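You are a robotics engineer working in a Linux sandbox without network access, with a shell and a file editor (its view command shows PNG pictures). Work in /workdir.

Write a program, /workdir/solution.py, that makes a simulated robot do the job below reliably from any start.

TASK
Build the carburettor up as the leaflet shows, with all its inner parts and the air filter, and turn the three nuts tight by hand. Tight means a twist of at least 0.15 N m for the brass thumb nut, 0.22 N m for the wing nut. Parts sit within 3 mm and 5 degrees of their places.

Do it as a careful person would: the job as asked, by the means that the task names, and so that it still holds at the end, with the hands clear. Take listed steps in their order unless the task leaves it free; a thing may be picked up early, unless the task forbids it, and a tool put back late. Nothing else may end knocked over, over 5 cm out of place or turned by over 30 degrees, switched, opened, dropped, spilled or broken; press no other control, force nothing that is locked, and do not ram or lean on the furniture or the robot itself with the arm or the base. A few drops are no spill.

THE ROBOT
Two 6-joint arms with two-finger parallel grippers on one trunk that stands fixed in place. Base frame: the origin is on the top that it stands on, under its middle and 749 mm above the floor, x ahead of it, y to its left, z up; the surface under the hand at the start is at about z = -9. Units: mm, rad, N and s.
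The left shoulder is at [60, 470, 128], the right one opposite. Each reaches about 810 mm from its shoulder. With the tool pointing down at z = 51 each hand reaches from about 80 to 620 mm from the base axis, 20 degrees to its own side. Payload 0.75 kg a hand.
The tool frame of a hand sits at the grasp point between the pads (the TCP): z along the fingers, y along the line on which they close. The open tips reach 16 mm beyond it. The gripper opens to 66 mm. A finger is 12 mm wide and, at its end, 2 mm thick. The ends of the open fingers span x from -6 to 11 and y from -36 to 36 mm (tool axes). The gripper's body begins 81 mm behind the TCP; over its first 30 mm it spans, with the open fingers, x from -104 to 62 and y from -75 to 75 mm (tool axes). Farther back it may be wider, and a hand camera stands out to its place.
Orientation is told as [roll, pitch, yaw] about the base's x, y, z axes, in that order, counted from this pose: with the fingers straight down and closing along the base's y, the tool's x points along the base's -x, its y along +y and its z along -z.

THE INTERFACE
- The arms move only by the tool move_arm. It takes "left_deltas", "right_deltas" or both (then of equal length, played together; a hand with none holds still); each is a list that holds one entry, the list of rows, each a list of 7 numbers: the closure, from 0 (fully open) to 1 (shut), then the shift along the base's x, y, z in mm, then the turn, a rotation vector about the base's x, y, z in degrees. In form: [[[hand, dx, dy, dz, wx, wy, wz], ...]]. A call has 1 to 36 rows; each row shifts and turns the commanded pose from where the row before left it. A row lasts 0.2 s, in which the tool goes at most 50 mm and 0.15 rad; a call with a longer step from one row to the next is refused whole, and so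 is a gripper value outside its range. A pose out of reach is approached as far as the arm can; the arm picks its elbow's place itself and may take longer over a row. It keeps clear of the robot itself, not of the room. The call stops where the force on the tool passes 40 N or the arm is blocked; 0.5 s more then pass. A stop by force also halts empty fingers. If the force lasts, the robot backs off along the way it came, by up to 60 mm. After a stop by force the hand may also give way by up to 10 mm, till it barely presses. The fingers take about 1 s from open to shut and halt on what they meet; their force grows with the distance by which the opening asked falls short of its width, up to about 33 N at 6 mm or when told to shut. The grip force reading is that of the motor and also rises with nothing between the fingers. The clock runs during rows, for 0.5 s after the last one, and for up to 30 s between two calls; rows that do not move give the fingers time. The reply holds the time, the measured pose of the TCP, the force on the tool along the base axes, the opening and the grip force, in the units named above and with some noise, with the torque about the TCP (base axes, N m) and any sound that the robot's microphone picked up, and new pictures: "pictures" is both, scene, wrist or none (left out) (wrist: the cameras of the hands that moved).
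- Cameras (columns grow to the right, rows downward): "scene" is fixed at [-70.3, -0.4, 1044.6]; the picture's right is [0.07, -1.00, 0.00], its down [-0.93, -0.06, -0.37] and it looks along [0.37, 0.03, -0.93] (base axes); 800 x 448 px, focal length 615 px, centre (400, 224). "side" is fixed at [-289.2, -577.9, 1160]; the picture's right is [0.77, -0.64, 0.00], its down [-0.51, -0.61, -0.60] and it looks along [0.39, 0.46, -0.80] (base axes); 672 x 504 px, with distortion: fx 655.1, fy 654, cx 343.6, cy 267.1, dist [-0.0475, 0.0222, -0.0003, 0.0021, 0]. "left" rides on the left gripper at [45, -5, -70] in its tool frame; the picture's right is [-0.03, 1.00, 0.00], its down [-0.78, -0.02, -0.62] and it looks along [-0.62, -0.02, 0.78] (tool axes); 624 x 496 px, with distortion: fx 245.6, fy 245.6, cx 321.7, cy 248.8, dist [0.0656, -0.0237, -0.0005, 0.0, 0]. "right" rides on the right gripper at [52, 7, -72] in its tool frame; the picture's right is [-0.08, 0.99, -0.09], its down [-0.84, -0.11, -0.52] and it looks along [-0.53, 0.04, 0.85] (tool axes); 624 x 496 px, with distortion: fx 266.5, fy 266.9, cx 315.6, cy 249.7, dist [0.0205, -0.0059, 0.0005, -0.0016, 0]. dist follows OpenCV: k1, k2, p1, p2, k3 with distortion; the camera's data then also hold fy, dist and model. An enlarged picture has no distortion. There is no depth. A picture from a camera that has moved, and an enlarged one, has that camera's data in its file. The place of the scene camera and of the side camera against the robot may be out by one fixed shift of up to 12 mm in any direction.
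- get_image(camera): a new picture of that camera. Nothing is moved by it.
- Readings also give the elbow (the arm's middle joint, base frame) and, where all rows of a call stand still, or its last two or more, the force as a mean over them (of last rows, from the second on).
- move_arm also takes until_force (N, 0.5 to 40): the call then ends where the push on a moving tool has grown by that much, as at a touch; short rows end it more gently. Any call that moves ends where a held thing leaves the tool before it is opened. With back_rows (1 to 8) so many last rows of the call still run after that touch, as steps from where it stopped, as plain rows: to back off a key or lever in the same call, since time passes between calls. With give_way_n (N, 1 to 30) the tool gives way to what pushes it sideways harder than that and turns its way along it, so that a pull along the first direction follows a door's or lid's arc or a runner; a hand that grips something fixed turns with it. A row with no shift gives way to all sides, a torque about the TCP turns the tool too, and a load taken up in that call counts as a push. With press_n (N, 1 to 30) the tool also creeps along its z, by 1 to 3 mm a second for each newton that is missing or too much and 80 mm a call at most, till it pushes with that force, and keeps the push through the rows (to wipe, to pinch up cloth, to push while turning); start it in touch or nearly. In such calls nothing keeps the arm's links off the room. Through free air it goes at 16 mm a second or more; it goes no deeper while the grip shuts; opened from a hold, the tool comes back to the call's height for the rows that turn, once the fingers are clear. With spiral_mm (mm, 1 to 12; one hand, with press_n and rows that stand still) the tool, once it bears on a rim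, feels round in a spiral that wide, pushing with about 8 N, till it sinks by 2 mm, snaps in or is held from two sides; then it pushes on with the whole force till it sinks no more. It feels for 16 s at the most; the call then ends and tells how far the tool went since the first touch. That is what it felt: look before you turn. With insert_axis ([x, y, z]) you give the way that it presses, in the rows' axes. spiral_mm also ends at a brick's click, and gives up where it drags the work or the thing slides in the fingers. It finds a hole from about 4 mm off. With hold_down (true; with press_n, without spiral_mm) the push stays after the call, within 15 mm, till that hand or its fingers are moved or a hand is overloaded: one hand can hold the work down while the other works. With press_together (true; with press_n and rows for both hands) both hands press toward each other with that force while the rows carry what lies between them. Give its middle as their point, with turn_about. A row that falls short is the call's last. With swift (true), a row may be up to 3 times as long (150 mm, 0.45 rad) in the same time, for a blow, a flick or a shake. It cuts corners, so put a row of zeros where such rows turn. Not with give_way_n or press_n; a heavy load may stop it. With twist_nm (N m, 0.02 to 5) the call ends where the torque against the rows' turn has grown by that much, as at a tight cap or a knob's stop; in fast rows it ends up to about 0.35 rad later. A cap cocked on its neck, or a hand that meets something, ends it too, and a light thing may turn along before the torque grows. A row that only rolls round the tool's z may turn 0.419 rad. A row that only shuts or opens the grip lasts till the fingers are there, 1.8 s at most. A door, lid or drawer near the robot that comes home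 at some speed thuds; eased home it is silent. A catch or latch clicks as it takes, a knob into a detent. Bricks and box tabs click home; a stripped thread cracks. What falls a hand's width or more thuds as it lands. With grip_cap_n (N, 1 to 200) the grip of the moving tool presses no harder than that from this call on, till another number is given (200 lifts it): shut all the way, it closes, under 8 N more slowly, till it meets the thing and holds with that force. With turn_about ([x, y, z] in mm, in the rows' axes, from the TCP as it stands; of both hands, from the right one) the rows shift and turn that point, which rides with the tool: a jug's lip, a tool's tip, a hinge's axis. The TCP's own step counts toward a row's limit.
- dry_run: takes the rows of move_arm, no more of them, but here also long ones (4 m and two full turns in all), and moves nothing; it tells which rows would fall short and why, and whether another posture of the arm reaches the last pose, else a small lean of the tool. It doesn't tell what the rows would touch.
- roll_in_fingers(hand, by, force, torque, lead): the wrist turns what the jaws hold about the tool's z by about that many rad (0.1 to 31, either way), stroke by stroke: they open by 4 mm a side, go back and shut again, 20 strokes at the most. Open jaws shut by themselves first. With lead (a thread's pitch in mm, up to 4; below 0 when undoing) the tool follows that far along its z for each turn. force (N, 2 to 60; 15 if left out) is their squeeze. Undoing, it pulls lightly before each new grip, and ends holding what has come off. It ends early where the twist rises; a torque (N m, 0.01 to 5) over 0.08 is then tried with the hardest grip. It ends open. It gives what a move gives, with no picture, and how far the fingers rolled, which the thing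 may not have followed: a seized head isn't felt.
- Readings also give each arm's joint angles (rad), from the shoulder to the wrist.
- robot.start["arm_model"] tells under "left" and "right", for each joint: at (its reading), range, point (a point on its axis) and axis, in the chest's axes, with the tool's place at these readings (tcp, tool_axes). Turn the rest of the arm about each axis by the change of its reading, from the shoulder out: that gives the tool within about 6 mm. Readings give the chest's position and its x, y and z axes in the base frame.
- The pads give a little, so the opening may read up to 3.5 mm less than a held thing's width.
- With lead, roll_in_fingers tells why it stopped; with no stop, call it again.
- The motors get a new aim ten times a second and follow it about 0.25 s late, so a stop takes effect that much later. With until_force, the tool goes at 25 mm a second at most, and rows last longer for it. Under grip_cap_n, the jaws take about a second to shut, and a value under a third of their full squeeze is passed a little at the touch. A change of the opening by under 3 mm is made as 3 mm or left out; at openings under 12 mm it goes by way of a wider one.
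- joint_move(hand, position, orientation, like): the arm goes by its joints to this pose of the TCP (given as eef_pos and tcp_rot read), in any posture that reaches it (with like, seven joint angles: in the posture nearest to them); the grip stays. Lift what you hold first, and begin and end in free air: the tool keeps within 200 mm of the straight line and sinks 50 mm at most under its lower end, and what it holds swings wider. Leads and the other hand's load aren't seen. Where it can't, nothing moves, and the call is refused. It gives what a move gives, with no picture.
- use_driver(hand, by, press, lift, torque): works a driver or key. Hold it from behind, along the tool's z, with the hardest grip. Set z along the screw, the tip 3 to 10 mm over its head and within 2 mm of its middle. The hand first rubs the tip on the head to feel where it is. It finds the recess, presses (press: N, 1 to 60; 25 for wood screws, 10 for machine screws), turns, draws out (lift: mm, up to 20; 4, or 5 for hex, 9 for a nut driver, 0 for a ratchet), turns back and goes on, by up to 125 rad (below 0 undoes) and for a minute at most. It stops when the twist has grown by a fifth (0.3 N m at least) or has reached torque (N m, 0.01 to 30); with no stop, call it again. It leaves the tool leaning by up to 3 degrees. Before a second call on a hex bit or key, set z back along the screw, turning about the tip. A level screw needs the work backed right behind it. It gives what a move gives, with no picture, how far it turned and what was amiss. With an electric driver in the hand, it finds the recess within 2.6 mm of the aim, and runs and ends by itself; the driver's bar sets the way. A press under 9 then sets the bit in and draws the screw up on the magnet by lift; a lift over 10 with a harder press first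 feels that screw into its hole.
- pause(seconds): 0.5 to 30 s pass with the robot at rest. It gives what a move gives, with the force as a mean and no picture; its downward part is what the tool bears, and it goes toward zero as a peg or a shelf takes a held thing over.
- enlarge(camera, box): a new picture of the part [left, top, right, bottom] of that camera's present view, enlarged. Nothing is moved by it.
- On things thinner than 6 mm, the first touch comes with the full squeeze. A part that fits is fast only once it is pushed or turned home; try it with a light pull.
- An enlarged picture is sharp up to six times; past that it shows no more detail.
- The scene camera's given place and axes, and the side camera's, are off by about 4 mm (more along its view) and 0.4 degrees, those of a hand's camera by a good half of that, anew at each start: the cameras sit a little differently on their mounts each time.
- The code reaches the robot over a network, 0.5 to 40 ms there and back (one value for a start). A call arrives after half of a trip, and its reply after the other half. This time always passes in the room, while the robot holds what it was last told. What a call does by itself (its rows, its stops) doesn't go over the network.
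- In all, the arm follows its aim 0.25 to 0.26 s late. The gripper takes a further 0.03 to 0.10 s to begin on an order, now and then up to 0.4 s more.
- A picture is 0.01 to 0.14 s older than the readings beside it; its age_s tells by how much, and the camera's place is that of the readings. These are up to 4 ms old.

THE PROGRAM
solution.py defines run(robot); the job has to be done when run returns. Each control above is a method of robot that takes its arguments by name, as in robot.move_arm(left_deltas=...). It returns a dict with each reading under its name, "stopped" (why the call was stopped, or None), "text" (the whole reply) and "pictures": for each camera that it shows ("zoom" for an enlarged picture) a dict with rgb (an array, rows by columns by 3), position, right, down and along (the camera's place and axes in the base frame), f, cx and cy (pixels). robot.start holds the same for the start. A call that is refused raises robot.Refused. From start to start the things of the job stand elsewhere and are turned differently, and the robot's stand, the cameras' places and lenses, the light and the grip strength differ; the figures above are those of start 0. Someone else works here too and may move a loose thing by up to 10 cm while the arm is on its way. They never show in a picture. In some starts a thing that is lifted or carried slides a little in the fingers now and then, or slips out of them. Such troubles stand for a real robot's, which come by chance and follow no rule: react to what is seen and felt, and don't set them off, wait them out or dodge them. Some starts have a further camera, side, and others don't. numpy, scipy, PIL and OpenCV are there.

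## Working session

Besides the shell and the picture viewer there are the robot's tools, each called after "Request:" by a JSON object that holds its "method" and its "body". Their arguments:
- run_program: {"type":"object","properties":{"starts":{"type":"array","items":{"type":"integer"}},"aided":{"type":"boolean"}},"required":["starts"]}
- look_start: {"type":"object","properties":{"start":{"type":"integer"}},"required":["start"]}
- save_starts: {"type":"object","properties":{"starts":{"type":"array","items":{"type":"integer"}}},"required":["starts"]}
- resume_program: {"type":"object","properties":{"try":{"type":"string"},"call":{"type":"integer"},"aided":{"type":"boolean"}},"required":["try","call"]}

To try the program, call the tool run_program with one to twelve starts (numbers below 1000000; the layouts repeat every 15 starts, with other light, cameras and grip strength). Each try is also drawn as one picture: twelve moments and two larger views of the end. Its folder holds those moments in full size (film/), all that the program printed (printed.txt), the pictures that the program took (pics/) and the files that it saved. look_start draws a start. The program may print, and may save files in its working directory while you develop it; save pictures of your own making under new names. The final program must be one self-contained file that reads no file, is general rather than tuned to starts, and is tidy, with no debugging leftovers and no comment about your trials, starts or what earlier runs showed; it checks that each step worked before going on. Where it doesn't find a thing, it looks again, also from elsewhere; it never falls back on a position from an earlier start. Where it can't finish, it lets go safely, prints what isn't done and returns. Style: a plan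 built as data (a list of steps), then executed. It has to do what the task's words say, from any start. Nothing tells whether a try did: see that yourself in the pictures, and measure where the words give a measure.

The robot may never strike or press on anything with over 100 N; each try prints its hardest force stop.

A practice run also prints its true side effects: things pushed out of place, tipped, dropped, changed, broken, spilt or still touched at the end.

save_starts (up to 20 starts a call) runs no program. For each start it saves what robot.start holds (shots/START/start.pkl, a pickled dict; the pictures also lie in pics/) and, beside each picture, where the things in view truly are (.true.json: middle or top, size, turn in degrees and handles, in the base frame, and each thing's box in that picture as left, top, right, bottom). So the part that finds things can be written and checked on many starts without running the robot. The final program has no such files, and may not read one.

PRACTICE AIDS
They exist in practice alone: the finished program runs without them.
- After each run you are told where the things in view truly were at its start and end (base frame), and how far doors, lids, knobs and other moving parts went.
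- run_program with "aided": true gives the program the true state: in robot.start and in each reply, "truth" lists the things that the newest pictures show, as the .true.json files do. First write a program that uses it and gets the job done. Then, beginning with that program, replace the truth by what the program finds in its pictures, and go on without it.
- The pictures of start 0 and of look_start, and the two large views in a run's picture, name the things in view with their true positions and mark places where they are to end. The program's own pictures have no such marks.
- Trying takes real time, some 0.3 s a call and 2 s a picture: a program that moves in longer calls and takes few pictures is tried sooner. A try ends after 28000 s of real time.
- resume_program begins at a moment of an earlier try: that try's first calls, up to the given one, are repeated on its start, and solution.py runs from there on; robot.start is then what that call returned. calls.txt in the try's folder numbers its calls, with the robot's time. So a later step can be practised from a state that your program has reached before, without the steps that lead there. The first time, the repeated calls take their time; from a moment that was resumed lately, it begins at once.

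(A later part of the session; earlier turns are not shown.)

```bash
cd /workdir; wc src/*; cat src/80_job.py
```

```text
   104    400   3167 src/10_geometry.py
    50    318   2417 src/15_kinematics.py
   231   1226  10265 src/20_shapes.py
   116    751   5685 src/25_parts.py
   229   1414  11625 src/30_vision.py
   105    747   5839 src/35_search.py
   116    583   5228 src/40_calibration.py
   246   1451  12602 src/50_arm.py
   288   1852  16107 src/60_bench.py
   331   2314  17665 src/70_planning.py
   167   1001   9453 src/75_scout.py
   471   2648  24191 src/80_job.py
    38    181   1854 src/90_plan.py
  2492  14886 126098 total
# ---------------------------------------------------------------------------------------------
# The job: taking each part and seating it
# ---------------------------------------------------------------------------------------------

TRIES = 6
SEEN = 0.38
THREAD_START = 4.0
WRIST_END = 2.7


@dataclass
class Step:
    """A part, its seat on another part, and how deep it goes in from where it begins to enter.

    A sunk part drops out of sight into a narrow well.
    """
    kind: Kind
    on: Kind
    seat: np.ndarray
    depth: float
    sunk: bool = False


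def correction(kind, goal, frame):
    """The least change that makes a part at frame look as it would at goal."""
    lean = turn_between(frame[:3, 2], goal[:3, 2])
    spin = yaw_of(inverse(nudged(frame, np.r_[0, 0, 0, lean])) @ goal)
    spin = 0 if kind.turns == ROUND else wrap(spin * kind.turns) / kind.turns
    return np.r_[goal[:3, 3] - frame[:3, 3], lean + spin * goal[:3, 2]]


class Job(Scout):
    def __init__(self, robot):
        super().__init__(robot)
        self.last_seen, self.has_fallen = None, False

    def lose(self, thing, fallen=True):
        """Notes that a part is no longer where it was."""
        self.bench.loose = [one for one in self.bench.loose if one is not thing]
        self.last_seen, self.has_fallen = thing.frame, fallen

    def width(self, grip):
        return grip.width * self.bench.scale

    def height(self, step, frame):
        return frame[2, 3] - self.bench.seat(step)[2, 3]

    def still_holds(self, arm):
        arm.read(self.robot.pause(seconds=1.5))
        return arm.holds(self.width(arm.load.grip))

    # Taking a part

    def find(self, step):
        """A loose part for the step: the one that went astray, else the one that is best known."""
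        bench = self.bench
        near, self.last_seen = self.last_seen, None
        known = sorted((one for one in bench.loose if one.kind is step.kind), key=attrgetter("likeness"))
        while near is None and known:
            thing = known.pop()
            if thing.likeness > SURE or self.confirm(step, thing):
                return thing
            bench.loose.remove(thing)
        thing = self.search(step, near, fallen=near is not None and self.has_fallen)
        bench.loose.append(replace(thing, likeness=IN_USE))
        return bench.loose[-1]

    def inspect(self, arm, thing, radius):
        """Measures a loose thing with a hand's camera, and tells whether it is there."""
        bench, solid = self.bench, self.bench.solid(thing.kind)
        picture = bench.look(arm.side, bench.middle(thing), solid.radius + radius + 8)
        others = [(bench.solid(one.kind), one.frame) for one in bench.loose if one.kind is RACK]
        frames = spun(thing.frame, thing.kind, min(0.8, 0.6 * radius / solid.radius))
        lean = max(0.02, 0.6 / solid.radius)
        found = locate(solid, frames, [picture], radius, [radius, radius, 1.5, lean, lean, 0.3],
                       others + [bench.assembly], step=max(1.0, radius / 10))
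        dbg_pic(picture, [(solid, found.frame)], f"inspect {thing.kind.name} {found.support:.2f} {difference(found.frame, thing.frame) * [1, 1, 1, 57, 57, 57]}")  #D
        if found.support > 0.4:
            thing.frame = found.frame
        return found.support > 0.4

    def pick(self, thing, arm, grip, tool):
        bench, kind = self.bench, thing.kind
        width, hover = self.width(grip), hover_height(bench, thing, tool)
        bench.failed_grasps.append(tool)
        arm.closure = max(0.0, 1 - (width + 30) / WIDE_OPEN)
        self.go(arm, above(arm, tool, hover + 25), tool)
        for radius, height in (12, hover - 8), (3, 0):
            before = thing.frame
            if not self.inspect(arm, thing, radius):
                self.lose(thing, fallen=thing.likeness == IN_USE)
                raise Mishap(f"the {kind.name} is not where it was")
            tool = nudged(before, correction(kind, thing.frame, before)) @ inverse(before) @ tool
            if height and clearance(bench, bench.things(), [above(arm, tool, height)], arm.gap) > 3:
                arm.settle(above(arm, tool, height), 1.5)
        arm.open_to(opening(bench, thing, grip, [tool, above(arm, tool, hover / 2)])[1])
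        arm.settle(tool, 0.5)
        dbg("  at grip", arm.side, apply(inverse(arm.tool), tool[:3, 3]), level=2)  #D
        bench.loose.remove(thing)
        arm.load = Thing(kind, inverse(arm.tool) @ thing.frame, grip=grip)
        arm.shut(kind.squeeze)
        dbg("  shut", arm.gap, "of", width)  #D
        if not arm.holds(width):
            raise Mishap(f"the fingers missed the {kind.name}")
        arm.slide(above(arm, arm.tool, 25 if thing.frame[2, 3] < bench.level + 30 else 40))
        bench.failed_grasps.clear()

    def put_down(self, arm, places):
        """Sets the held part on the bench, at the best of these places."""
        bench, load = self.bench, arm.load
        tool = plan_stopover(bench, places, arm, load.grip, inverse(load.frame))[1]
        if tool is None:
            raise Mishap(f"there is no place to put the {load.kind.name} down")
        dbg("  put down at", tool[:3, 3], "lean", lean_of(tool @ load.frame) / DEG, "hand", lean_of(tool @ FINGERS_DOWN) / DEG)  #D
        self.go(arm, raised(tool, 40), tool)
        arm.slide(raised(tool, 12))
        arm.slide(raised(tool, -2), CREEP, free=False)
        thing = Thing(load.kind, arm.tool @ load.frame, IN_USE)
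        if lean_of(thing.frame) < 5 * DEG:
            thing.frame = upright(*thing.frame[:2, 3], bench.level, yaw_of(thing.frame))
            bench.loose.append(thing)
        else:
            self.lose(thing)
        self.let_go(arm)

    def let_go(self, arm):
        load, arm.load = arm.load, None
        height = hover_height(self.bench, Thing(load.kind, arm.tool @ load.frame), arm.tool)
        arm.relax()
        arm.open_to(max(self.width(load.grip), arm.gap) + RELEASE)
        arm.rise(height)
        arm.open_to(WIDE_OPEN)

    def nudge(self, thing):
        """Pushes a part that no hand can grasp away from where it lies."""
        self.lose(thing)
        plan = plan_nudge(self.bench, thing)
        if not plan:
            raise Mishap(f"no hand can get at the {thing.kind.name}")
        arm, tools = plan
        dbg("  nudge", arm.side, apply(tools[1], FINGERTIP), apply(tools[-2], FINGERTIP), "lean", lean_of(tools[0] @ FINGERS_DOWN) / DEG)  #D
        arm.shut(thing.kind.squeeze)
        self.bench.loose.append(thing)
        try:
            self.go(arm, *tools)
        finally:
            self.lose(thing)
        arm.slide(tools[1], CREEP)
        arm.slide(tools[-2], CREEP, free=False)
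        arm.slide(tools[-1])
        self.last_seen = pose(0.6 * (tools[-2] - tools[1])[:3, 3]) @ thing.frame

    def fetch(self, step):
        """Gets the step's part into a hand that can seat it, if need be by way of the bench.

        Returns that arm, or None if the part turns out to have fallen into its seat.
        """
        bench, seating = self.bench, partial(plan_place, self.bench, step)
        for _ in range(4):
            arm, places = next((one for one in bench.arms.values() if one.load), None), None
            if not arm:
                thing = self.find(step)
                if not step.kind.twist and self.sits(step, thing):
                    return None
                plan = plan_grasp(bench, thing, seating)[1]
                if not plan:
                    places = stopovers(bench, step, thing.frame)
                    plan = plan_grasp(bench, thing, partial(plan_stopover, bench, places))[1]
                if not plan:
                    self.nudge(thing)
                    continue
                arm = plan[0]
                self.pick(thing, *plan)
                dbg_drop(self, arm, step, "lift")  #D
            if arm.load.likeness and seating(arm, arm.load.grip, inverse(arm.load.frame))[0] < NEVER:
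                return arm
            self.put_down(arm, places or stopovers(bench, step, FINGERS_DOWN @ arm.load.frame))
        raise Mishap(f"no hand can bring the {step.kind.name} to its seat")

    # Seating a part

    def post_watcher(self, arm, point, tools):
        """Has the other hand look at the point from the side, clear of these poses of the tool."""
        bench, watcher = self.bench, self.bench.other(arm)
        obstacles = bench.obstacles(watcher) + [(BULK, tool) for tool in tools]
        heading = heading_to(watcher.side, point)
        options = [(abs(turn) + back / 100 + up / 100 - tilt, viewpoint(point, heading + turn, back, up, tilt))
                   for turn in (0, 0.3, -0.3, 0.6, -0.6) for back in (250, 280, 310, 350)
                   for up in (120, 160) for tilt in (0.1, 0.35, 0.6)]
        ahead = apply(inverse(bench.camera_frame(watcher.side)), point)
        if norm(ahead[:2]) < 0.3 * ahead[2] and ahead[2] < 380:
            options.append((0, watcher.tool))
        cost, tool = cheapest([(cost + strain(watcher.side, tool), tool) for cost, tool in options],
                              lambda tool: crowding(clearance(bench, obstacles, [tool], WIDE_OPEN) - 20, 20))
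        dbg("  watcher", cost, tool[:3, 3] if cost < NEVER else "", level=2)  #D
        with suppress(Mishap):
            if cost < NEVER:
                if norm(difference(tool, watcher.tool)) > 1:
                    watcher.closure = 0.0
                    travel(bench, watcher, tool)
                return [arm.side, watcher.side]
        self.park(watcher)
        return [arm.side] + bench.fixed

    def measure_load(self, arm, cameras, radius):
        """Where the held part is, from pictures that show it together with the body."""
        bench, load = self.bench, arm.load
        solid, frame = bench.solid(load.kind), arm.tool @ load.frame
        if not arm.holds(self.width(load.grip)):
            raise Mishap(f"the {load.kind.name} has left the fingers")
        pictures = bench.looks_at_body(cameras, frame[:3, 3], solid.radius + 25, [(solid, frame)])
        frame = arm.tool @ load.frame
        found = locate(solid, spun(frame, load.kind, 1.6 * radius / solid.radius), pictures, radius,
                       [radius] * 3 + [0.015 * radius] * 2 + [0.1], [bench.assembly], rise=radius, step=0.7)
        if found.support < 0.45:
            swung = [arm.tool @ pose((3, 0, 12), (0, angle, 0)) @ pose((-3, 0, -12)) @ load.frame
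                     for angle, in lattice((0.4, 0.1))]
            found = max(found, locate(solid, swung, pictures, 10, [10] * 3 + [0.1] * 3, [bench.assembly], rise=12),
                        key=attrgetter("support"))
        for picture in pictures: dbg_pic(picture, [(solid, found.frame), bench.assembly], f"load {found.support:.2f} {difference(found.frame, frame) * [1, 1, 1, 57, 57, 57]}", level=2)  #D
        if found.support < 0.33:
            load.likeness = 0
            raise Mishap(f"the {load.kind.name} is not in the fingers as it was")
        load.frame, load.likeness = inverse(arm.tool) @ found.frame, found.support
        return found.frame

    def line_up(self, arm, cameras, step):
        """Brings the held part just above its seat. Small corrections are damped more each time."""
        bench, kind = self.bench, step.kind
        for attempt in range(8):
            frame = self.measure_load(arm, cameras, 2 if attempt else 5)
            change = correction(kind, raised(bench.seat(step), step.depth * bench.scale + 4), frame)
            change[5] *= not kind.twist
            dbg("  line up", change * [1, 1, 1, 57, 57, 57], "support", arm.load.likeness)  #D
            off = norm(change[:2]) + abs(change[5]) * bench.solid(kind).radius / kind.turns ** 2
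            error = max(off, abs(change[2]) / 5, 15 * norm(change[3:5]))
            gain = 1 if error > 2 else 1 / (1 + 0.4 * attempt)
            if gain * error < 0.3:
                break
            tool = nudged(frame, gain * change) @ inverse(arm.load.frame)
            askew = kind.twist and lean_of(tool @ FINGERS_DOWN) > 0.2
            if askew or norm(change[3:]) > 0.1 and strain(arm.side, tool) == NEVER:
                raise Mishap(f"the {kind.name} has turned in the fingers")
            arm.settle(tool, 0.25)

    def lower(self, arm, cameras, step):
        """Lowers the part into its seat as far as the fingers can follow. Tells whether it went in."""
        bench, load, kind = self.bench, arm.load, step.kind
        depth = step.depth * bench.scale
        tool = raised(arm.tool, -self.height(step, arm.tool @ load.frame))
        end = release_height(bench, [bench.assembly], tool, self.width(load.grip) + RELEASE)[0]
        enough = min(max(end + 3, depth - 5 if end > 6 else 0), depth - 2.3)
        for height in sorted({max(end, depth - 8), end}, reverse=True):
            left = arm.slide(raised(tool, height), CREEP, free=False)
            dbg("  down to", height, "left", left * [1, 1, 1, 57, 57, 57])  #D
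            if left[2] < -4:
                break
        height = self.height(step, self.measure_load(arm, cameras, 4))
        dbg("  height", height, "enough", enough, load.likeness)  #D
        if height > enough and kind.squeeze == FIRM:
            if kind.push and height < depth - 1:
                arm.push(raised(arm.tool, -height), kind.push)
            else:
                arm.feel_for_hole()
            height = self.height(step, self.measure_load(arm, cameras, 4))
            dbg("  height after press", height, load.likeness, correction(kind, arm.tool @ load.frame, bench.seat(step)) * [1, 1, 1, 57, 57, 57])  #D
        if step.seat[2, 3] < 0 and not kind.push:
            enough = max(enough, depth - 5)
        if height > enough:
            arm.rise(depth + 6 - height, CREEP, free=False)
        return height <= enough

    def insert(self, arm, step):
        """Brings the held part into its seat. Returns the cameras that look on."""
        bench, load = self.bench, arm.load
        seat = plan_place(bench, step, arm, load.grip, inverse(load.frame))[1]
        tool, depth = seat @ inverse(load.frame), step.depth * bench.scale
        tools = all_ways(tool, 8 if step.kind.twist else 1) + [raised(tool, depth + 40)]
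        self.go(arm, raised(tool, depth + 35), *tools)
        cameras = self.post_watcher(arm, raised(seat, depth)[:3, 3], tools)
        try:
            arm.slide(raised(tool, depth + 16))
            dbg_drop(self, arm, step, "seat")  #D
            for _ in range(4):
                if step.kind.twist:
                    arm.roll(-WRIST_END - arm.joints[5])
                self.line_up(arm, cameras, step)
                if (self.start_nut if step.kind.twist else self.lower)(arm, cameras, step):
                    return cameras
        except Mishap:
            if self.still_holds(arm):
                raise
            print(f"The {step.kind.name} has left the fingers over its seat.")
            return cameras
        load.likeness = 0
        raise Mishap(f"the {step.kind.name} does not go in")

    def measure_seat(self, cameras, step, frames):
        """The part near these poses over its seat, and how it is off that seat."""
        bench, solid, seat = self.bench, self.bench.solid(step.kind), self.bench.seat(step)
        pictures = bench.looks_at_body(cameras, raised(seat, step.depth)[:3, 3], solid.radius + 25, [(solid, seat)])
        found = max(locate(solid, frames, pictures, 1, [1, 1, 5, 0.05, 0.05, 0.1], [bench.assembly]),
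                    fit(solid, bench.seat(step), pictures, [0.5, 0.5, 1, 0.03, 0.03, 0.1], 1, [bench.assembly]),
                    key=attrgetter("support"))
        off = correction(step.kind, found.frame, bench.seat(step))
        for picture in pictures: dbg_pic(picture, [(solid, found.frame)], f"seat {found.support:.2f} {off * [1, 1, 1, 57, 57, 57]}", level=1 + (picture is not pictures[0]))  #D
        return found, off

    def push_home(self, arm, kind, frame, height):
        """Presses on the top of a part with the tips of the shut fingers."""
        top = apply(frame, (0, 0, self.bench.solid(kind).skin[:, 2].max() + 4))
        start = arm.tool
        arm.shut(kind.squeeze)
        arm.settle(pose(top - apply(start, FINGERTIP)) @ start, 0.7)
        arm.push(raised(arm.tool, -4 - height), kind.push)
        arm.slide(start)
        arm.open_to(WIDE_OPEN)

    def sits(self, step, thing):
        """Tells whether the thing is in the step's seat. If so, it is part of the assembly from now on."""
        bench, seat = self.bench, self.bench.seat(step)
        off = correction(step.kind, thing.frame, seat)
        most = (3.5, 12, 15 * DEG) if step.sunk else (3.5, 2.6, 4.5 * DEG)
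        if np.greater((norm(off[:2]), abs(off[2]), norm(off[3:5 + (step.kind.turns == 1)])), most).any():
            return False
        frame = inverse(bench.body) @ nudged(seat, off * (1, 1, 0, 0, 0, 1))
        bench.seated.append((step.kind, scaled(frame, 1 / bench.scale)))
        bench.loose = [one for one in bench.loose if one is not thing]
        return True

    def check_seat(self, arm, cameras, step, guided):
        """Raises a Mishap unless the part is seen to sit, or was guided into a well and has sunk."""
        kind, seat = step.kind, self.bench.seat(step)
        turns = ways_round(kind, 0.25) if kind.turns > 1 else [pose()]
        frames = [raised(seat, z) @ turn for z in np.arange(0, step.depth + 2, 2) for turn in turns]
        found, off = self.measure_seat(cameras, step, frames)
        for _ in range(2):
            if kind.push and found.support > SEEN and (off[2] > 1.2 or norm(off[3:5]) > 3 * DEG):
                self.push_home(arm, kind, found.frame, off[2])
                found, off = self.measure_seat(cameras, step, frames)
        if step.sunk and guided and found.support < 0.6:
            found = Fit(seat, 1.0)
        if found.support < SEEN or not self.sits(step, Thing(kind, found.frame)):
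            self.lose(Thing(kind, raised(seat, step.depth + 15)))
            raise Mishap(f"the {kind.name} is not seen in its seat")

    # Turning a nut

    def start_nut(self, arm, cameras, step):
        """Sets the nut on its stud and gives it a first turn. A light pull tells whether it took."""
        top = step.depth * self.bench.scale
        arm.rise(top - THREAD_START - 3 - self.height(step, arm.tool @ arm.load.frame), CREEP, free=False)
        frame = self.measure_load(arm, cameras, 3)
        if self.height(step, frame) > top - 1.2:
            arm.feel_for_hole()
            arm.rise(-3, CREEP, free=False)
            frame = self.measure_load(arm, cameras, 4)
        height, off = self.height(step, frame), correction(step.kind, frame, self.bench.seat(step))
        dbg("  on the stud", height - top, arm.load.likeness, off * [1, 1, 1, 57, 57, 57])  #D
        if norm(off[:2]) > 4 or norm(off[3:5]) > 0.2:
            arm.rise(top + 10 - height, CREEP, free=False)
            return False
        self.stroke(arm, step.kind.twist)
        arm.rise(7, CREEP, free=False)
        took = self.height(step, self.measure_load(arm, cameras, 5)) < min(height + 2, top - 1)
        dbg("  pulled", took, self.height(step, arm.tool @ arm.load.frame) - top, arm.load.likeness)  #D
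        if not took:
            arm.rise(5, CREEP, free=False)
        return took

    def stroke(self, arm, twist, pace=0.2):
        """Turns the held nut as far as the wrist goes. Tells whether it took the twist."""
        torque = arm.roll(WRIST_END - arm.joints[5], pace, twist_nm=0.12)
        start = arm.tool
        dbg("  stroke", apply(inverse(self.bench.body), apply(arm.tool, (0, 0, 16))), arm.joints[5], arm.gap, "%.3f" % torque)  #D
        for _ in range(14):
            if arm.joints[5] > WRIST_END - 0.05 or norm(difference(arm.tool, start)[:2]) > 2:
                break
            torque = max(torque, arm.roll(0.06))
            dbg("    twist %.3f" % torque, arm.joints[5], difference(arm.tool, start)[:3], arm.gap)  #D
            if torque > twist + 0.09:
                break
        return torque > twist + 0.05

    def regrip(self, arm, cameras, step):
        """Lets the nut go, winds the wrist back and takes the nut again. Returns its height."""
        bench, load, kind = self.bench, arm.load, step.kind
        nut, seat = arm.tool @ load.frame, bench.seat(step)
        arm.relax()
        arm.open_to(2 * bench.solid(kind).skin[:, 0].max() + 11)
        arm.rise(7)
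        arm.roll((WRIST_END + arm.joints[5]) % (2 * np.pi / kind.turns) - WRIST_END - arm.joints[5])
        nut = upright(*seat[:2, 3], np.clip(nut[2, 3], seat[2, 3], seat[2, 3] + step.depth), yaw_of(nut))
        frames = [raised(nut, z) @ turn for z in (-3, -1.5, 0, 1.5, 3) for turn in ways_round(kind, 0.25)]
        found, off = self.measure_seat(cameras, step, frames)
        if found.support > SEEN:
            nut = upright(*seat[:2, 3], max(found.frame[2, 3], seat[2, 3]), yaw_of(found.frame))
        tools = [way @ next(holds(kind, bench.scale))[2] for way in all_ways(nut, kind.turns)]
        tool = min(tools, key=lambda one: (joints_for(arm.side, one)[5] + WRIST_END) % (2 * np.pi))
        arm.roll(arm.joints_at(tool)[5] - arm.joints[5])
        arm.settle(tool, 0.6)
        load.frame = inverse(arm.tool) @ nut
        arm.shut(FIRM)
        if not arm.holds(self.width(load.grip)):
            raise Mishap(f"the fingers missed the {kind.name}")
        return nut[2, 3] - seat[2, 3]

    def tighten(self, arm, cameras, step):
        """Runs the nut down its stud and turns it tight. One that binds early is first backed off."""
        mishaps = 0
        for _ in range(30):
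            try:
                height = self.regrip(arm, cameras, step)
            except Mishap as mishap:
                dbg("MISHAP", mishap)  #D
                mishaps += 1
                if mishaps > 3:
                    raise mishap
                continue
            if self.stroke(arm, step.kind.twist, 0.2 if height > 0.5 else 0.12):
                if height < 3.5:
                    return
                arm.roll(-WRIST_END - arm.joints[5], 0.2)
        raise Mishap(f"the {step.kind.name} does not get tight")

    # The steps

    def recover(self):
        """After a mishap: backs off where an arm fell short, and notes a part that has left the fingers."""
        for arm in self.bench.arms.values():
            if arm.halt == OUT_OF_REACH:
                with suppress(Mishap):
                    arm.follow([arm.joints_at(above(arm, arm.tool, 42))], careful=False)
            if arm.load and not self.still_holds(arm):
                self.lose(Thing(arm.load.kind, arm.tool @ arm.load.frame))
                dbg("  lost at", self.last_seen[:3, 3], arm.gap)  #D
                with suppress(Mishap):
                    self.let_go(arm)

    def carry_out(self, step):
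        """Tells whether the step could be done."""
        for _ in range(TRIES):
            try:
                if arm := self.fetch(step):
                    cameras = self.insert(arm, step)
                    if step.kind.twist:
                        self.tighten(arm, cameras, step)
                    guided = arm.holds(self.width(arm.load.grip))
                    self.let_go(arm)
                    self.check_seat(arm, cameras, step, guided)
                return True
            except Mishap as mishap:
                print(f"Trouble: {mishap}.")
                dbg("MISHAP", mishap)  #D
                if isinstance(mishap, Missing):
                    break
                self.recover()
        return False

    def clear_hands(self):
        """Stands a part that is still held on the bench, and takes both hands away."""
        bench = self.bench
        for arm in sorted(bench.arms.values(), key=lambda one: not one.load):
            with suppress(Mishap):
                if arm.load:
                    spots = bench.free_spots(bench.solid(arm.load.kind).radius + 10)
                    self.put_down(arm, [(norm(spot - arm.tool[:3, 3]), Thing(arm.load.kind, pose(spot, bench.body[:3, :3])))
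                                        for spot in spots])
                self.park(arm)
```

```bash
cd /workdir; cat sh.py | head -40; ls runs/040_start178 | head -20; python sh.py 040_start178 1.0 3 83 105 193 233 259 260
```

```text
import sys,cv2,numpy as np
# sh.py run scale cols n1 n2 ...   (n may be run:n)
run,sc,cols=sys.argv[1],float(sys.argv[2]),int(sys.argv[3]); ims=[]
for a in sys.argv[4:]:
    r=run
    if ':' in a: r,a=a.split(':')
    for n in (range(int(a.split('-')[0]),int(a.split('-')[1])+1) if '-' in a else [int(a)]):
        m=cv2.imread(f'/workdir/runs/{r}/d{n:03d}.jpg')
        if m is not None: k=sc*624/m.shape[1]; ims.append(cv2.resize(m,None,fx=k,fy=k,interpolation=cv2.INTER_AREA))
h=max(m.shape[0] for m in ims); w=max(m.shape[1] for m in ims); M=np.zeros((-(-len(ims)//cols)*h,cols*w,3),np.uint8)
for i,m in enumerate(ims): M[i//cols*h:i//cols*h+m.shape[0],i%cols*w:i%cols*w+m.shape[1]]=m
cv2.imwrite('/workdir/v/a.png',M)
calls.txt
d001.jpg
d002.jpg
d003.jpg
d004.jpg
d005.jpg
d006.jpg
d007.jpg
d008.jpg
d009.jpg
d010.jpg
d011.jpg
d012.jpg
d013.jpg
d014.jpg
d015.jpg
d016.jpg
d017.jpg
d018.jpg
d019.jpg
```

View /workdir/v/a.png

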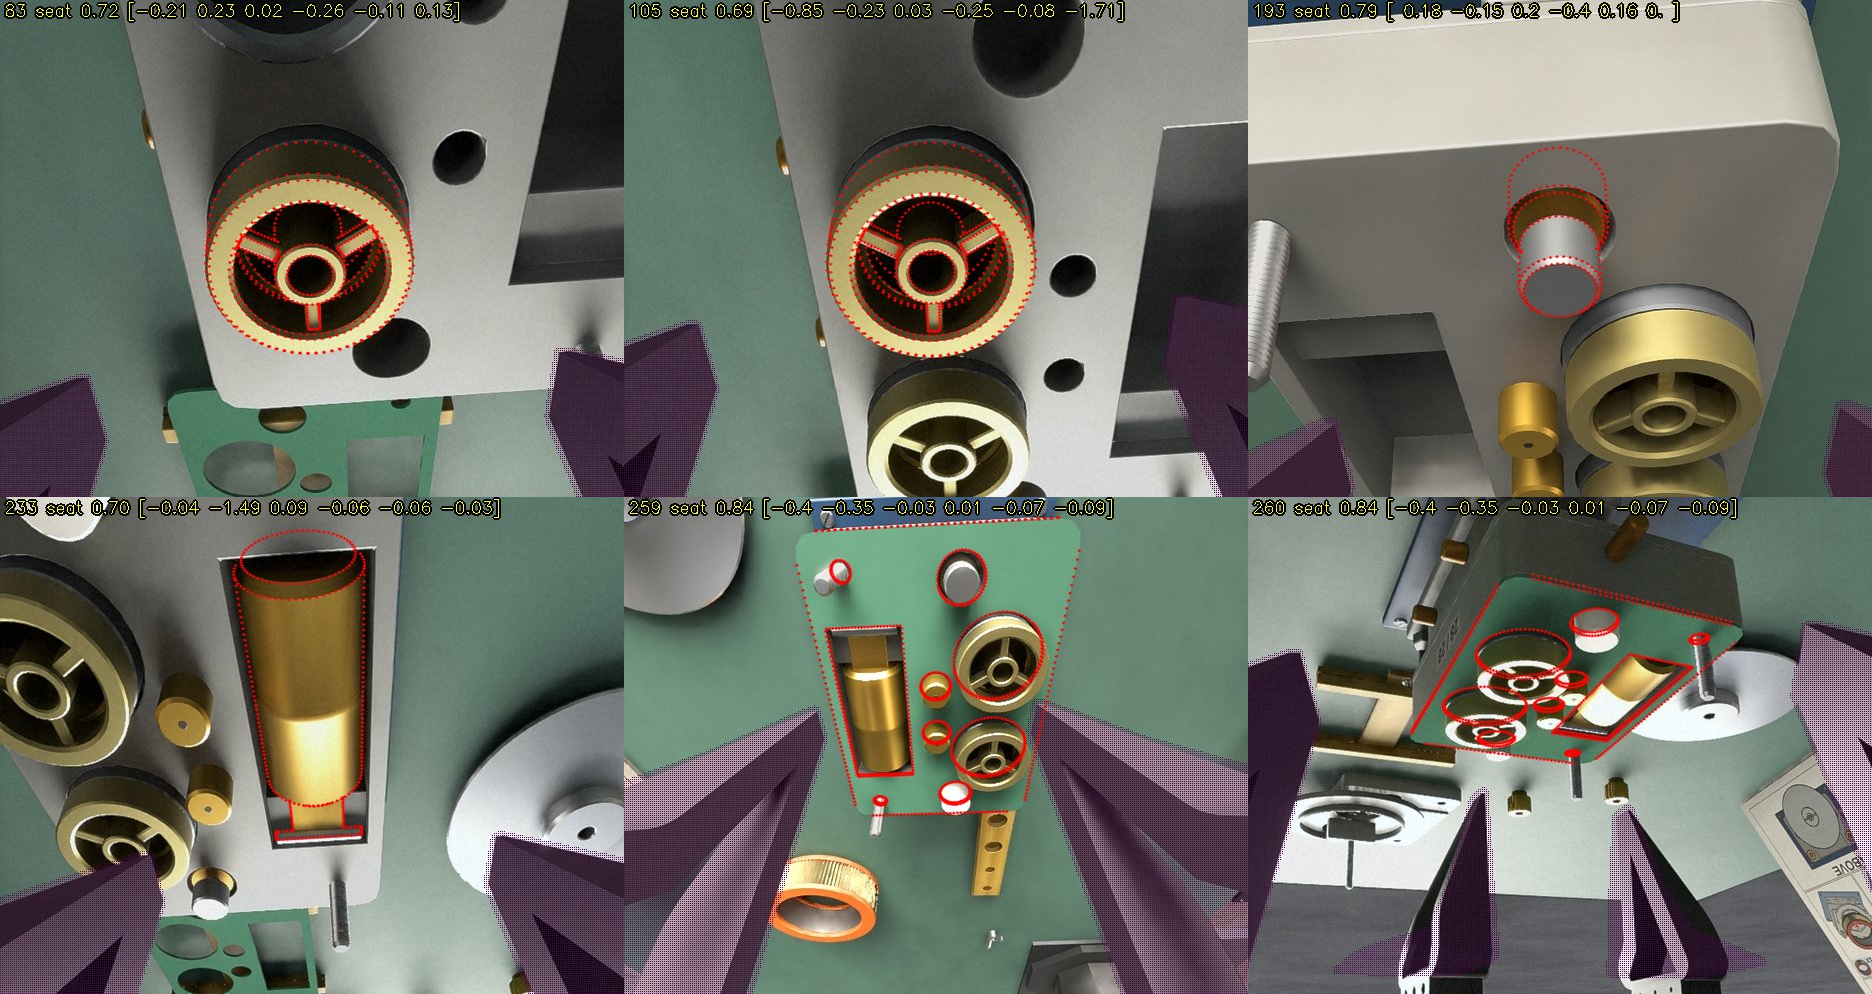

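```bash
cd /workdir; ./lg 040_start178 2 11 11 | cut -c1-200 | head -70
```

```text
505|STEP 11 top cover t=857 cpu=162
516|  plan top cover 0.73 right [ 0.31 -0.33 1.04 -0. 0.86 0.46] tilt 0.15
516|  travel right [ 252.45 -408.52 134.8 ] spare 10.55 rows 15
517|   follow r 15 miss [ 0.34 2.66 -4.34] q [ 0.26 -15.39 -4.55 -13.12 11.67 6.45] way [-1. -1. 1. -1. -1. 1.] aim [-0.08 -0.15 -0.7 1.87 -0.74 0.14]
518|  pic 261 inspect top cover 0.61 [-2.65 2. -1.59 0.46 0.84 0.03]
519|   follow r 3 miss [ 0.87 -0.84 -1.67] q [ 5.85 -7.89 -0.72 -0.2 4.64 2.42] way [-1. -1. 1. -0. -1. 0.] aim [-0.09 -0.15 -0.68 1.87 -0.73 0.15]
520|   follow r 7 miss [-0.43 1.95 -1.06] q [ 2.17 -7.44 0.83 -13. 0.3 10.44] way [-1. 1. 1. 1. -1. -1.] aim [-0.1 -0.15 -0.65 1.89 -0.74 0.15]
521|   follow r 7 miss [-1.13 0.85 -0.16] q [-2.5 2.65 -2.47 -3.72 -0.44 1.14] way [-1. 1. 1. 1. -1. -1.] aim [-0.1 -0.14 -0.65 1.82 -0.7 0.15]
521|  settled 2 [ 1.13 -0.85 0.16]
522|  pic 262 inspect top cover 0.62 [-0.27 0.4 -0.46 -0.33 -0.52 -0.12]
524|   follow r 6 miss [-2.23 1.02 -0.14] q [-2.04 6.3 -5.73 -8.31 -0.65 2.85] way [ 1. 1. 1. -1. -1. 1.] aim [-0.1 -0.14 -0.65 1.81 -0.69 0.15]
525|   follow r 7 miss [-0.39 0.13 0.37] q [-1.3 1.25 0.62 0.07 -3.46 -1.91] way [-1. 1. 1. 1. -1. -1.] aim [-0.1 -0.15 -0.68 1.79 -0.69 0.15]
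525|  settled 1 [ 0.39 -0.13 -0.37]
525|  at grip right [-0.4 -0.06 0.37]
526|  shut 7.40 of 5.83
527|   follow r 5 miss [-0.86 -0.86 -2.13] q [ 5.76 -6.6 -3.75 -3.16 3.59 7.87] way [-0. -1. -1. 0. 1. -0.] aim [-0.1 -0.15 -0.69 1.79 -0.69 0.15]
527|  travel right [268.13 -57.49 164.53] spare 3.07 rows 25
528|   follow r 25 miss [ 2.26 -2.62 3.58] q [ 1.23 24.86 -26.15 13.21 27.41 1.74] way [ 1. 1. -1. -1. 1. -1.] aim [-0.1 -0.15 -0.68 1.79 -0.69 0.15]
528|  watcher 0.50 [206.71 124.8 182.72]
529|   follow r 4 miss [1.49 1.11 0.48] q [ -0.66 7.58 -10.15 5.63 21.29 -7.41] way [ 1. 1. 1. 1. -1. 1.] aim [-0.1 -0.13 -0.67 1.64 -0.7 0.15]
530|  pic 263 right body 0.67 [ 0.21 -0.56 0.41 0.01 0.21 0.04]
531|  pic 264 left body 0.55 [ 0.09 0.03 0.19 -0.03 -0.15 0.12]
531|  placed right 0.67 0.66 [ 0.12 -0.1 0.49 0.01 0.02 0.03]
531|  placed left 0.55 0.55 [ 0.13 -0.08 0.11 -0.03 -0.09 0.07]
531|  pic 265 load 0.47 [ 0.16 0.27 -0.03 0.52 0.02 0.88]
531|  pic 266 load 0.47 [ 0.16 0.27 -0.03 0.52 0.02 0.88]
531|  line up [ -2.05 -2.22 -12.9 -1.41 0.74 -0.56] support 0.47
532|   follow r 7 miss [ 1.23 0.24 -0.05] q [-1.15 3.27 -5.18 7.68 10.44 -8.03] way [-1. 1. 1. 1. -1. -1.] aim [-0.09 -0.11 -0.7 1.54 -0.71 0.15]
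533|   follow r 7 miss [2.33 0.44 0.65] q [ 3.25 -1.93 5.25 1.89 0.56 4.19] way [-1. 1. 1. 1. -1. -1.] aim [-0.08 -0.1 -0.71 1.46 -0.71 0.15]
534|   follow r 7 miss [0.63 0.64 0.65] q [-0.37 3.3 -2.91 2.22 8.03 0.58] way [-1. 1. 1. 1. -1. -1.] aim [-0.08 -0.11 -0.72 1.47 -0.71 0.15]
535|   follow r 7 miss [ 1.13 0.14 -0.95] q [ 2.05 -0.43 -2.52 -0.05 6.25 -3.58] way [-1. 1. 1. 1. -1. -1.] aim [-0.08 -0.11 -0.72 1.46 -0.71 0.15]
536|   follow r 7 miss [ 1.13 1.04 -0.25] q [ 2.11 -2.86 3.62 -2.24 2.52 5.74] way [-1. 1. 1. 1. -1. -1.] aim [-0.08 -0.1 -0.73 1.45 -0.71 0.15]
536|  settled 5 [-1.13 -1.04 0.25]
537|  pic 267 right body 0.60 [ 0.29 0.27 0.79 0.23 0.03 -0. ]
538|  pic 268 left body 0.57 [ 0.27 -0.43 -0.68 0.48 -0.24 0.07]
538|  placed right 0.60 0.60 [0.18 0.04 0.63 0.02 0.01 0.01]
538|  placed left 0.57 0.56 [ 0.24 -0.51 -0.39 0.09 -0.1 0. ]
538|  pic 269 load 0.51 [ 0.08 -0.41 0.38 -0.61 -0.02 -0.61]
538|  pic 270 load 0.51 [ 0.08 -0.41 0.38 -0.61 -0.02 -0.61]
538|  line up [-1.14 -0.54 0.08 0.45 -0.02 0.43] support 0.51
539|   follow r 7 miss [0.32 0.1 0.24] q [ 0.87 0.73 -0.34 -0.8 1.6 3.69] way [-1. 1. 1. 1. -1. -1.] aim [-0.08 -0.11 -0.73 1.46 -0.71 0.15]
540|   follow r 7 miss [0.12 0.6 0.14] q [ 0.32 0.74 -0.7 -1.58 3.84 2.29] way [-1. 1. 1. 1. -1. -1.] aim [-0.08 -0.11 -0.73 1.46 -0.71 0.15]
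541|   follow r 7 miss [ 0.12 -0.2 0.24] q [ 0.44 0.75 -0.35 -0.01 -0.16 0.13] way [-1. 1. 1. 1. -1. -1.] aim [-0.08 -0.11 -0.73 1.46 -0.71 0.15]
541|  settled 3 [-0.12 0.2 -0.24]
542|  pic 271 right body 0.65 [-0. -0.33 0.49 0.03 0.38 -0.13]
543|  pic 272 left body 0.61 [ 0.29 -0.29 -0.35 0.33 -0.16 0.13]
543|  placed right 0.65 0.64 [ 0.13 -0.1 0.74 -0. 0.03 -0.02]
543|  placed left 0.61 0.60 [ 0.16 -0.16 -0.1 0.09 -0.07 0.04]
543|  pic 273 load 0.51 [-0.06 -0.22 -0.27 0.04 -0.01 -0.8 ]
543|  pic 274 load 0.51 [-0.06 -0.22 -0.27 0.04 -0.01 -0.8 ]
543|  line up [-0.49 0.02 -0.14 0.03 0.05 0.93] support 0.51
544|   follow r 7 miss [0.78 0.09 0.52] q [ 1.4 -1.82 4.6 0.04 -3.68 1.05] way [-1. 1. 1. 1. -1. -1.] aim [-0.08 -0.11 -0.73 1.46 -0.71 0.15]
545|   follow r 7 miss [ 0.18 -0.91 0.32] q [ 1.57 3.5 -4.38 -0.79 1.91 -2.54] way [-1. 1. 1. 1. -1. -1.] aim [-0.08 -0.11 -0.73 1.46 -0.71 0.15]
546|   follow r 7 miss [ 0.78 -1.21 -0.98] q [ 0.87 3.35 -8.47 4.24 7.1 2.05] way [-1. 1. 1. 1. -1. -1.] aim [-0.08 -0.11 -0.73 1.46 -0.72 0.15]
547|   follow r 7 miss [ 0.78 -0.21 0.72] q [ 1.2 2.61 -1.62 1.18 2.93 2.74] way [-1. 1. 1. 1. -1. -1.] aim [-0.08 -0.11 -0.73 1.46 -0.72 0.15]
548|   follow r 7 miss [-0.12 0.39 -0.68] q [ 1.65 -0.48 -1.64 -5.33 3.42 -2.71] way [-1. 1. 1. 1. -1. -1.] aim [-0.08 -0.11 -0.73 1.46 -0.72 0.15]
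548|  settled 5 [ 0.12 -0.39 0.68]
549|  pic 275 right body 0.60 [ 0.47 -0.13 0.74 0.17 0.16 0.02]
550|  pic 276 left body 0.62 [ 0.25 -0.23 -0.47 0.46 -0.18 0.1 ]
550|  placed right 0.60 0.59 [ 0.25 -0.04 0.71 0.02 0.02 0.02]
550|  placed left 0.62 0.61 [ 0.22 -0.32 -0.31 0.2 -0.1 0.01]
550|  pic 277 load 0.51 [ 0.1 0.41 -0.09 0.09 0.12 0.67]
550|  pic 278 load 0.51 [ 0.1 0.41 -0.09 0.09 0.12 0.67]
550|  line up [ 0.41 -0.82 0.91 -0.27 -0.36 -0.38] support 0.51
551|   follow r 7 miss [-0.37 0.05 -2.44] q [-0.75 -0.99 -6.72 -0.05 7.82 -0.46] way [-1. 1. 1. 1. -1. -1.] aim [-0.08 -0.11 -0.73 1.46 -0.72 0.15]
552|   follow r 7 miss [ 0.23 -0.55 -0.04] q [ 1. 1.39 -2.32 -0.02 0.99 1.1 ] way [-1. 1. 1. 1. -1. -1.] aim [-0.08 -0.11 -0.73 1.46 -0.72 0.15]
553|   follow r 7 miss [-0.07 0.15 -0.44] q [ 0.93 -1.32 0.5 -2.81 -0.21 -1.54] way [-1. 1. 1. 1. -1. -1.] aim [-0.08 -0.11 -0.73 1.46 -0.72 0.15]
553|  settled 3 [ 0.07 -0.15 0.44]
554|  pic 279 right body 0.61 [ 0.43 -0.16 0.57 0.19 0.13 0.12]
555|  pic 280 left body 0.60 [ 0.23 -0.11 -0.5 0.57 -0.22 0.1 ]
```

```bash
cd /workdir; ./lg 040_start178 2 11 11 | grep -E "pic .* load|down to|height|MISHAP" | cut -c1-120 | head -40; python sh.py 040_start178 1.5 2 293 294 297 298
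```

```text
531|  pic 265 load 0.47 [ 0.16 0.27 -0.03 0.52 0.02 0.88]
531|  pic 266 load 0.47 [ 0.16 0.27 -0.03 0.52 0.02 0.88]
538|  pic 269 load 0.51 [ 0.08 -0.41 0.38 -0.61 -0.02 -0.61]
538|  pic 270 load 0.51 [ 0.08 -0.41 0.38 -0.61 -0.02 -0.61]
543|  pic 273 load 0.51 [-0.06 -0.22 -0.27 0.04 -0.01 -0.8 ]
543|  pic 274 load 0.51 [-0.06 -0.22 -0.27 0.04 -0.01 -0.8 ]
550|  pic 277 load 0.51 [ 0.1 0.41 -0.09 0.09 0.12 0.67]
550|  pic 278 load 0.51 [ 0.1 0.41 -0.09 0.09 0.12 0.67]
555|  pic 281 load 0.51 [-0.05 0.2 0.12 0.07 0.03 0.08]
555|  pic 282 load 0.51 [-0.05 0.2 0.12 0.07 0.03 0.08]
560|  pic 285 load 0.49 [-0.08 -0.41 0.27 -0.35 -0.03 -0.29]
560|  pic 286 load 0.49 [-0.08 -0.41 0.27 -0.35 -0.03 -0.29]
567|  pic 289 load 0.50 [ 0.18 -0.39 -0.06 0.08 -0.19 -0.77]
567|  pic 290 load 0.50 [ 0.18 -0.39 -0.06 0.08 -0.19 -0.77]
572|  pic 293 load 0.51 [-0.26 0.36 -0.26 0.15 0.15 0.92]
572|  pic 294 load 0.51 [-0.26 0.36 -0.26 0.15 0.15 0.92]
573|  down to 15.40 left [ 0.15 0.52 0.13 -0. -0.01 -0.05]
574|  down to 0.00 left [-0.21 -0.68 -8.99 -0.4 0.36 0.43]
576|  pic 297 load 0.52 [ 0.65 -0.86 0.14 -1.26 -0.62 0.45]
576|  pic 298 load 0.52 [ 0.65 -0.86 0.14 -1.26 -0.62 0.45]
576|  height 9.23 enough 3.00 0.52
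580|  pic 301 load 0.56 [-0.08 0.87 1.08 0.63 -1.25 -0.33]
580|  pic 302 load 0.56 [-0.08 0.87 1.08 0.63 -1.25 -0.33]
580|  height after press 10.14 0.56 [ 0.69 -1.18 10.14 -0.28 -1.4 -0. ]
583|  pic 305 load 0.43 [ 0.28 1.8 -0.34 1.04 0.07 0.92]
583|  pic 306 load 0.43 [ 0.28 1.8 -0.34 1.04 0.07 0.92]
590|  pic 309 load 0.44 [-0.47 -1.25 0.29 -0.2 -0.69 -1.34]
590|  pic 310 load 0.44 [-0.47 -1.25 0.29 -0.2 -0.69 -1.34]
597|  pic 313 load 0.48 [ 0.43 0.68 -0.4 -0.24 0.56 -1.07]
597|  pic 314 load 0.48 [ 0.43 0.68 -0.4 -0.24 0.56 -1.07]
604|  pic 317 load 0.46 [-0.47 0.4 0.82 0.71 -0.22 0.45]
604|  pic 318 load 0.46 [-0.47 0.4 0.82 0.71 -0.22 0.45]
611|  pic 321 load 0.48 [ 0.59 0.66 0.47 -0.55 0.01 0.69]
611|  pic 322 load 0.48 [ 0.59 0.66 0.47 -0.55 0.01 0.69]
616|  pic 325 load 0.44 [ 0.61 -1.43 -1. 0.13 0.18 0.54]
616|  pic 326 load 0.44 [ 0.61 -1.43 -1. 0.13 0.18 0.54]
621|  pic 329 load 0.45 [-0.99 1.1 0.66 0.54 -0.32 0.14]
621|  pic 330 load 0.45 [-0.99 1.1 0.66 0.54 -0.32 0.14]
628|  pic 333 load 0.43 [ 1.85 -0.84 -0.71 -0.5 0.15 0.82]
628|  pic 334 load 0.43 [ 1.85 -0.84 -0.71 -0.5 0.15 0.82]
```

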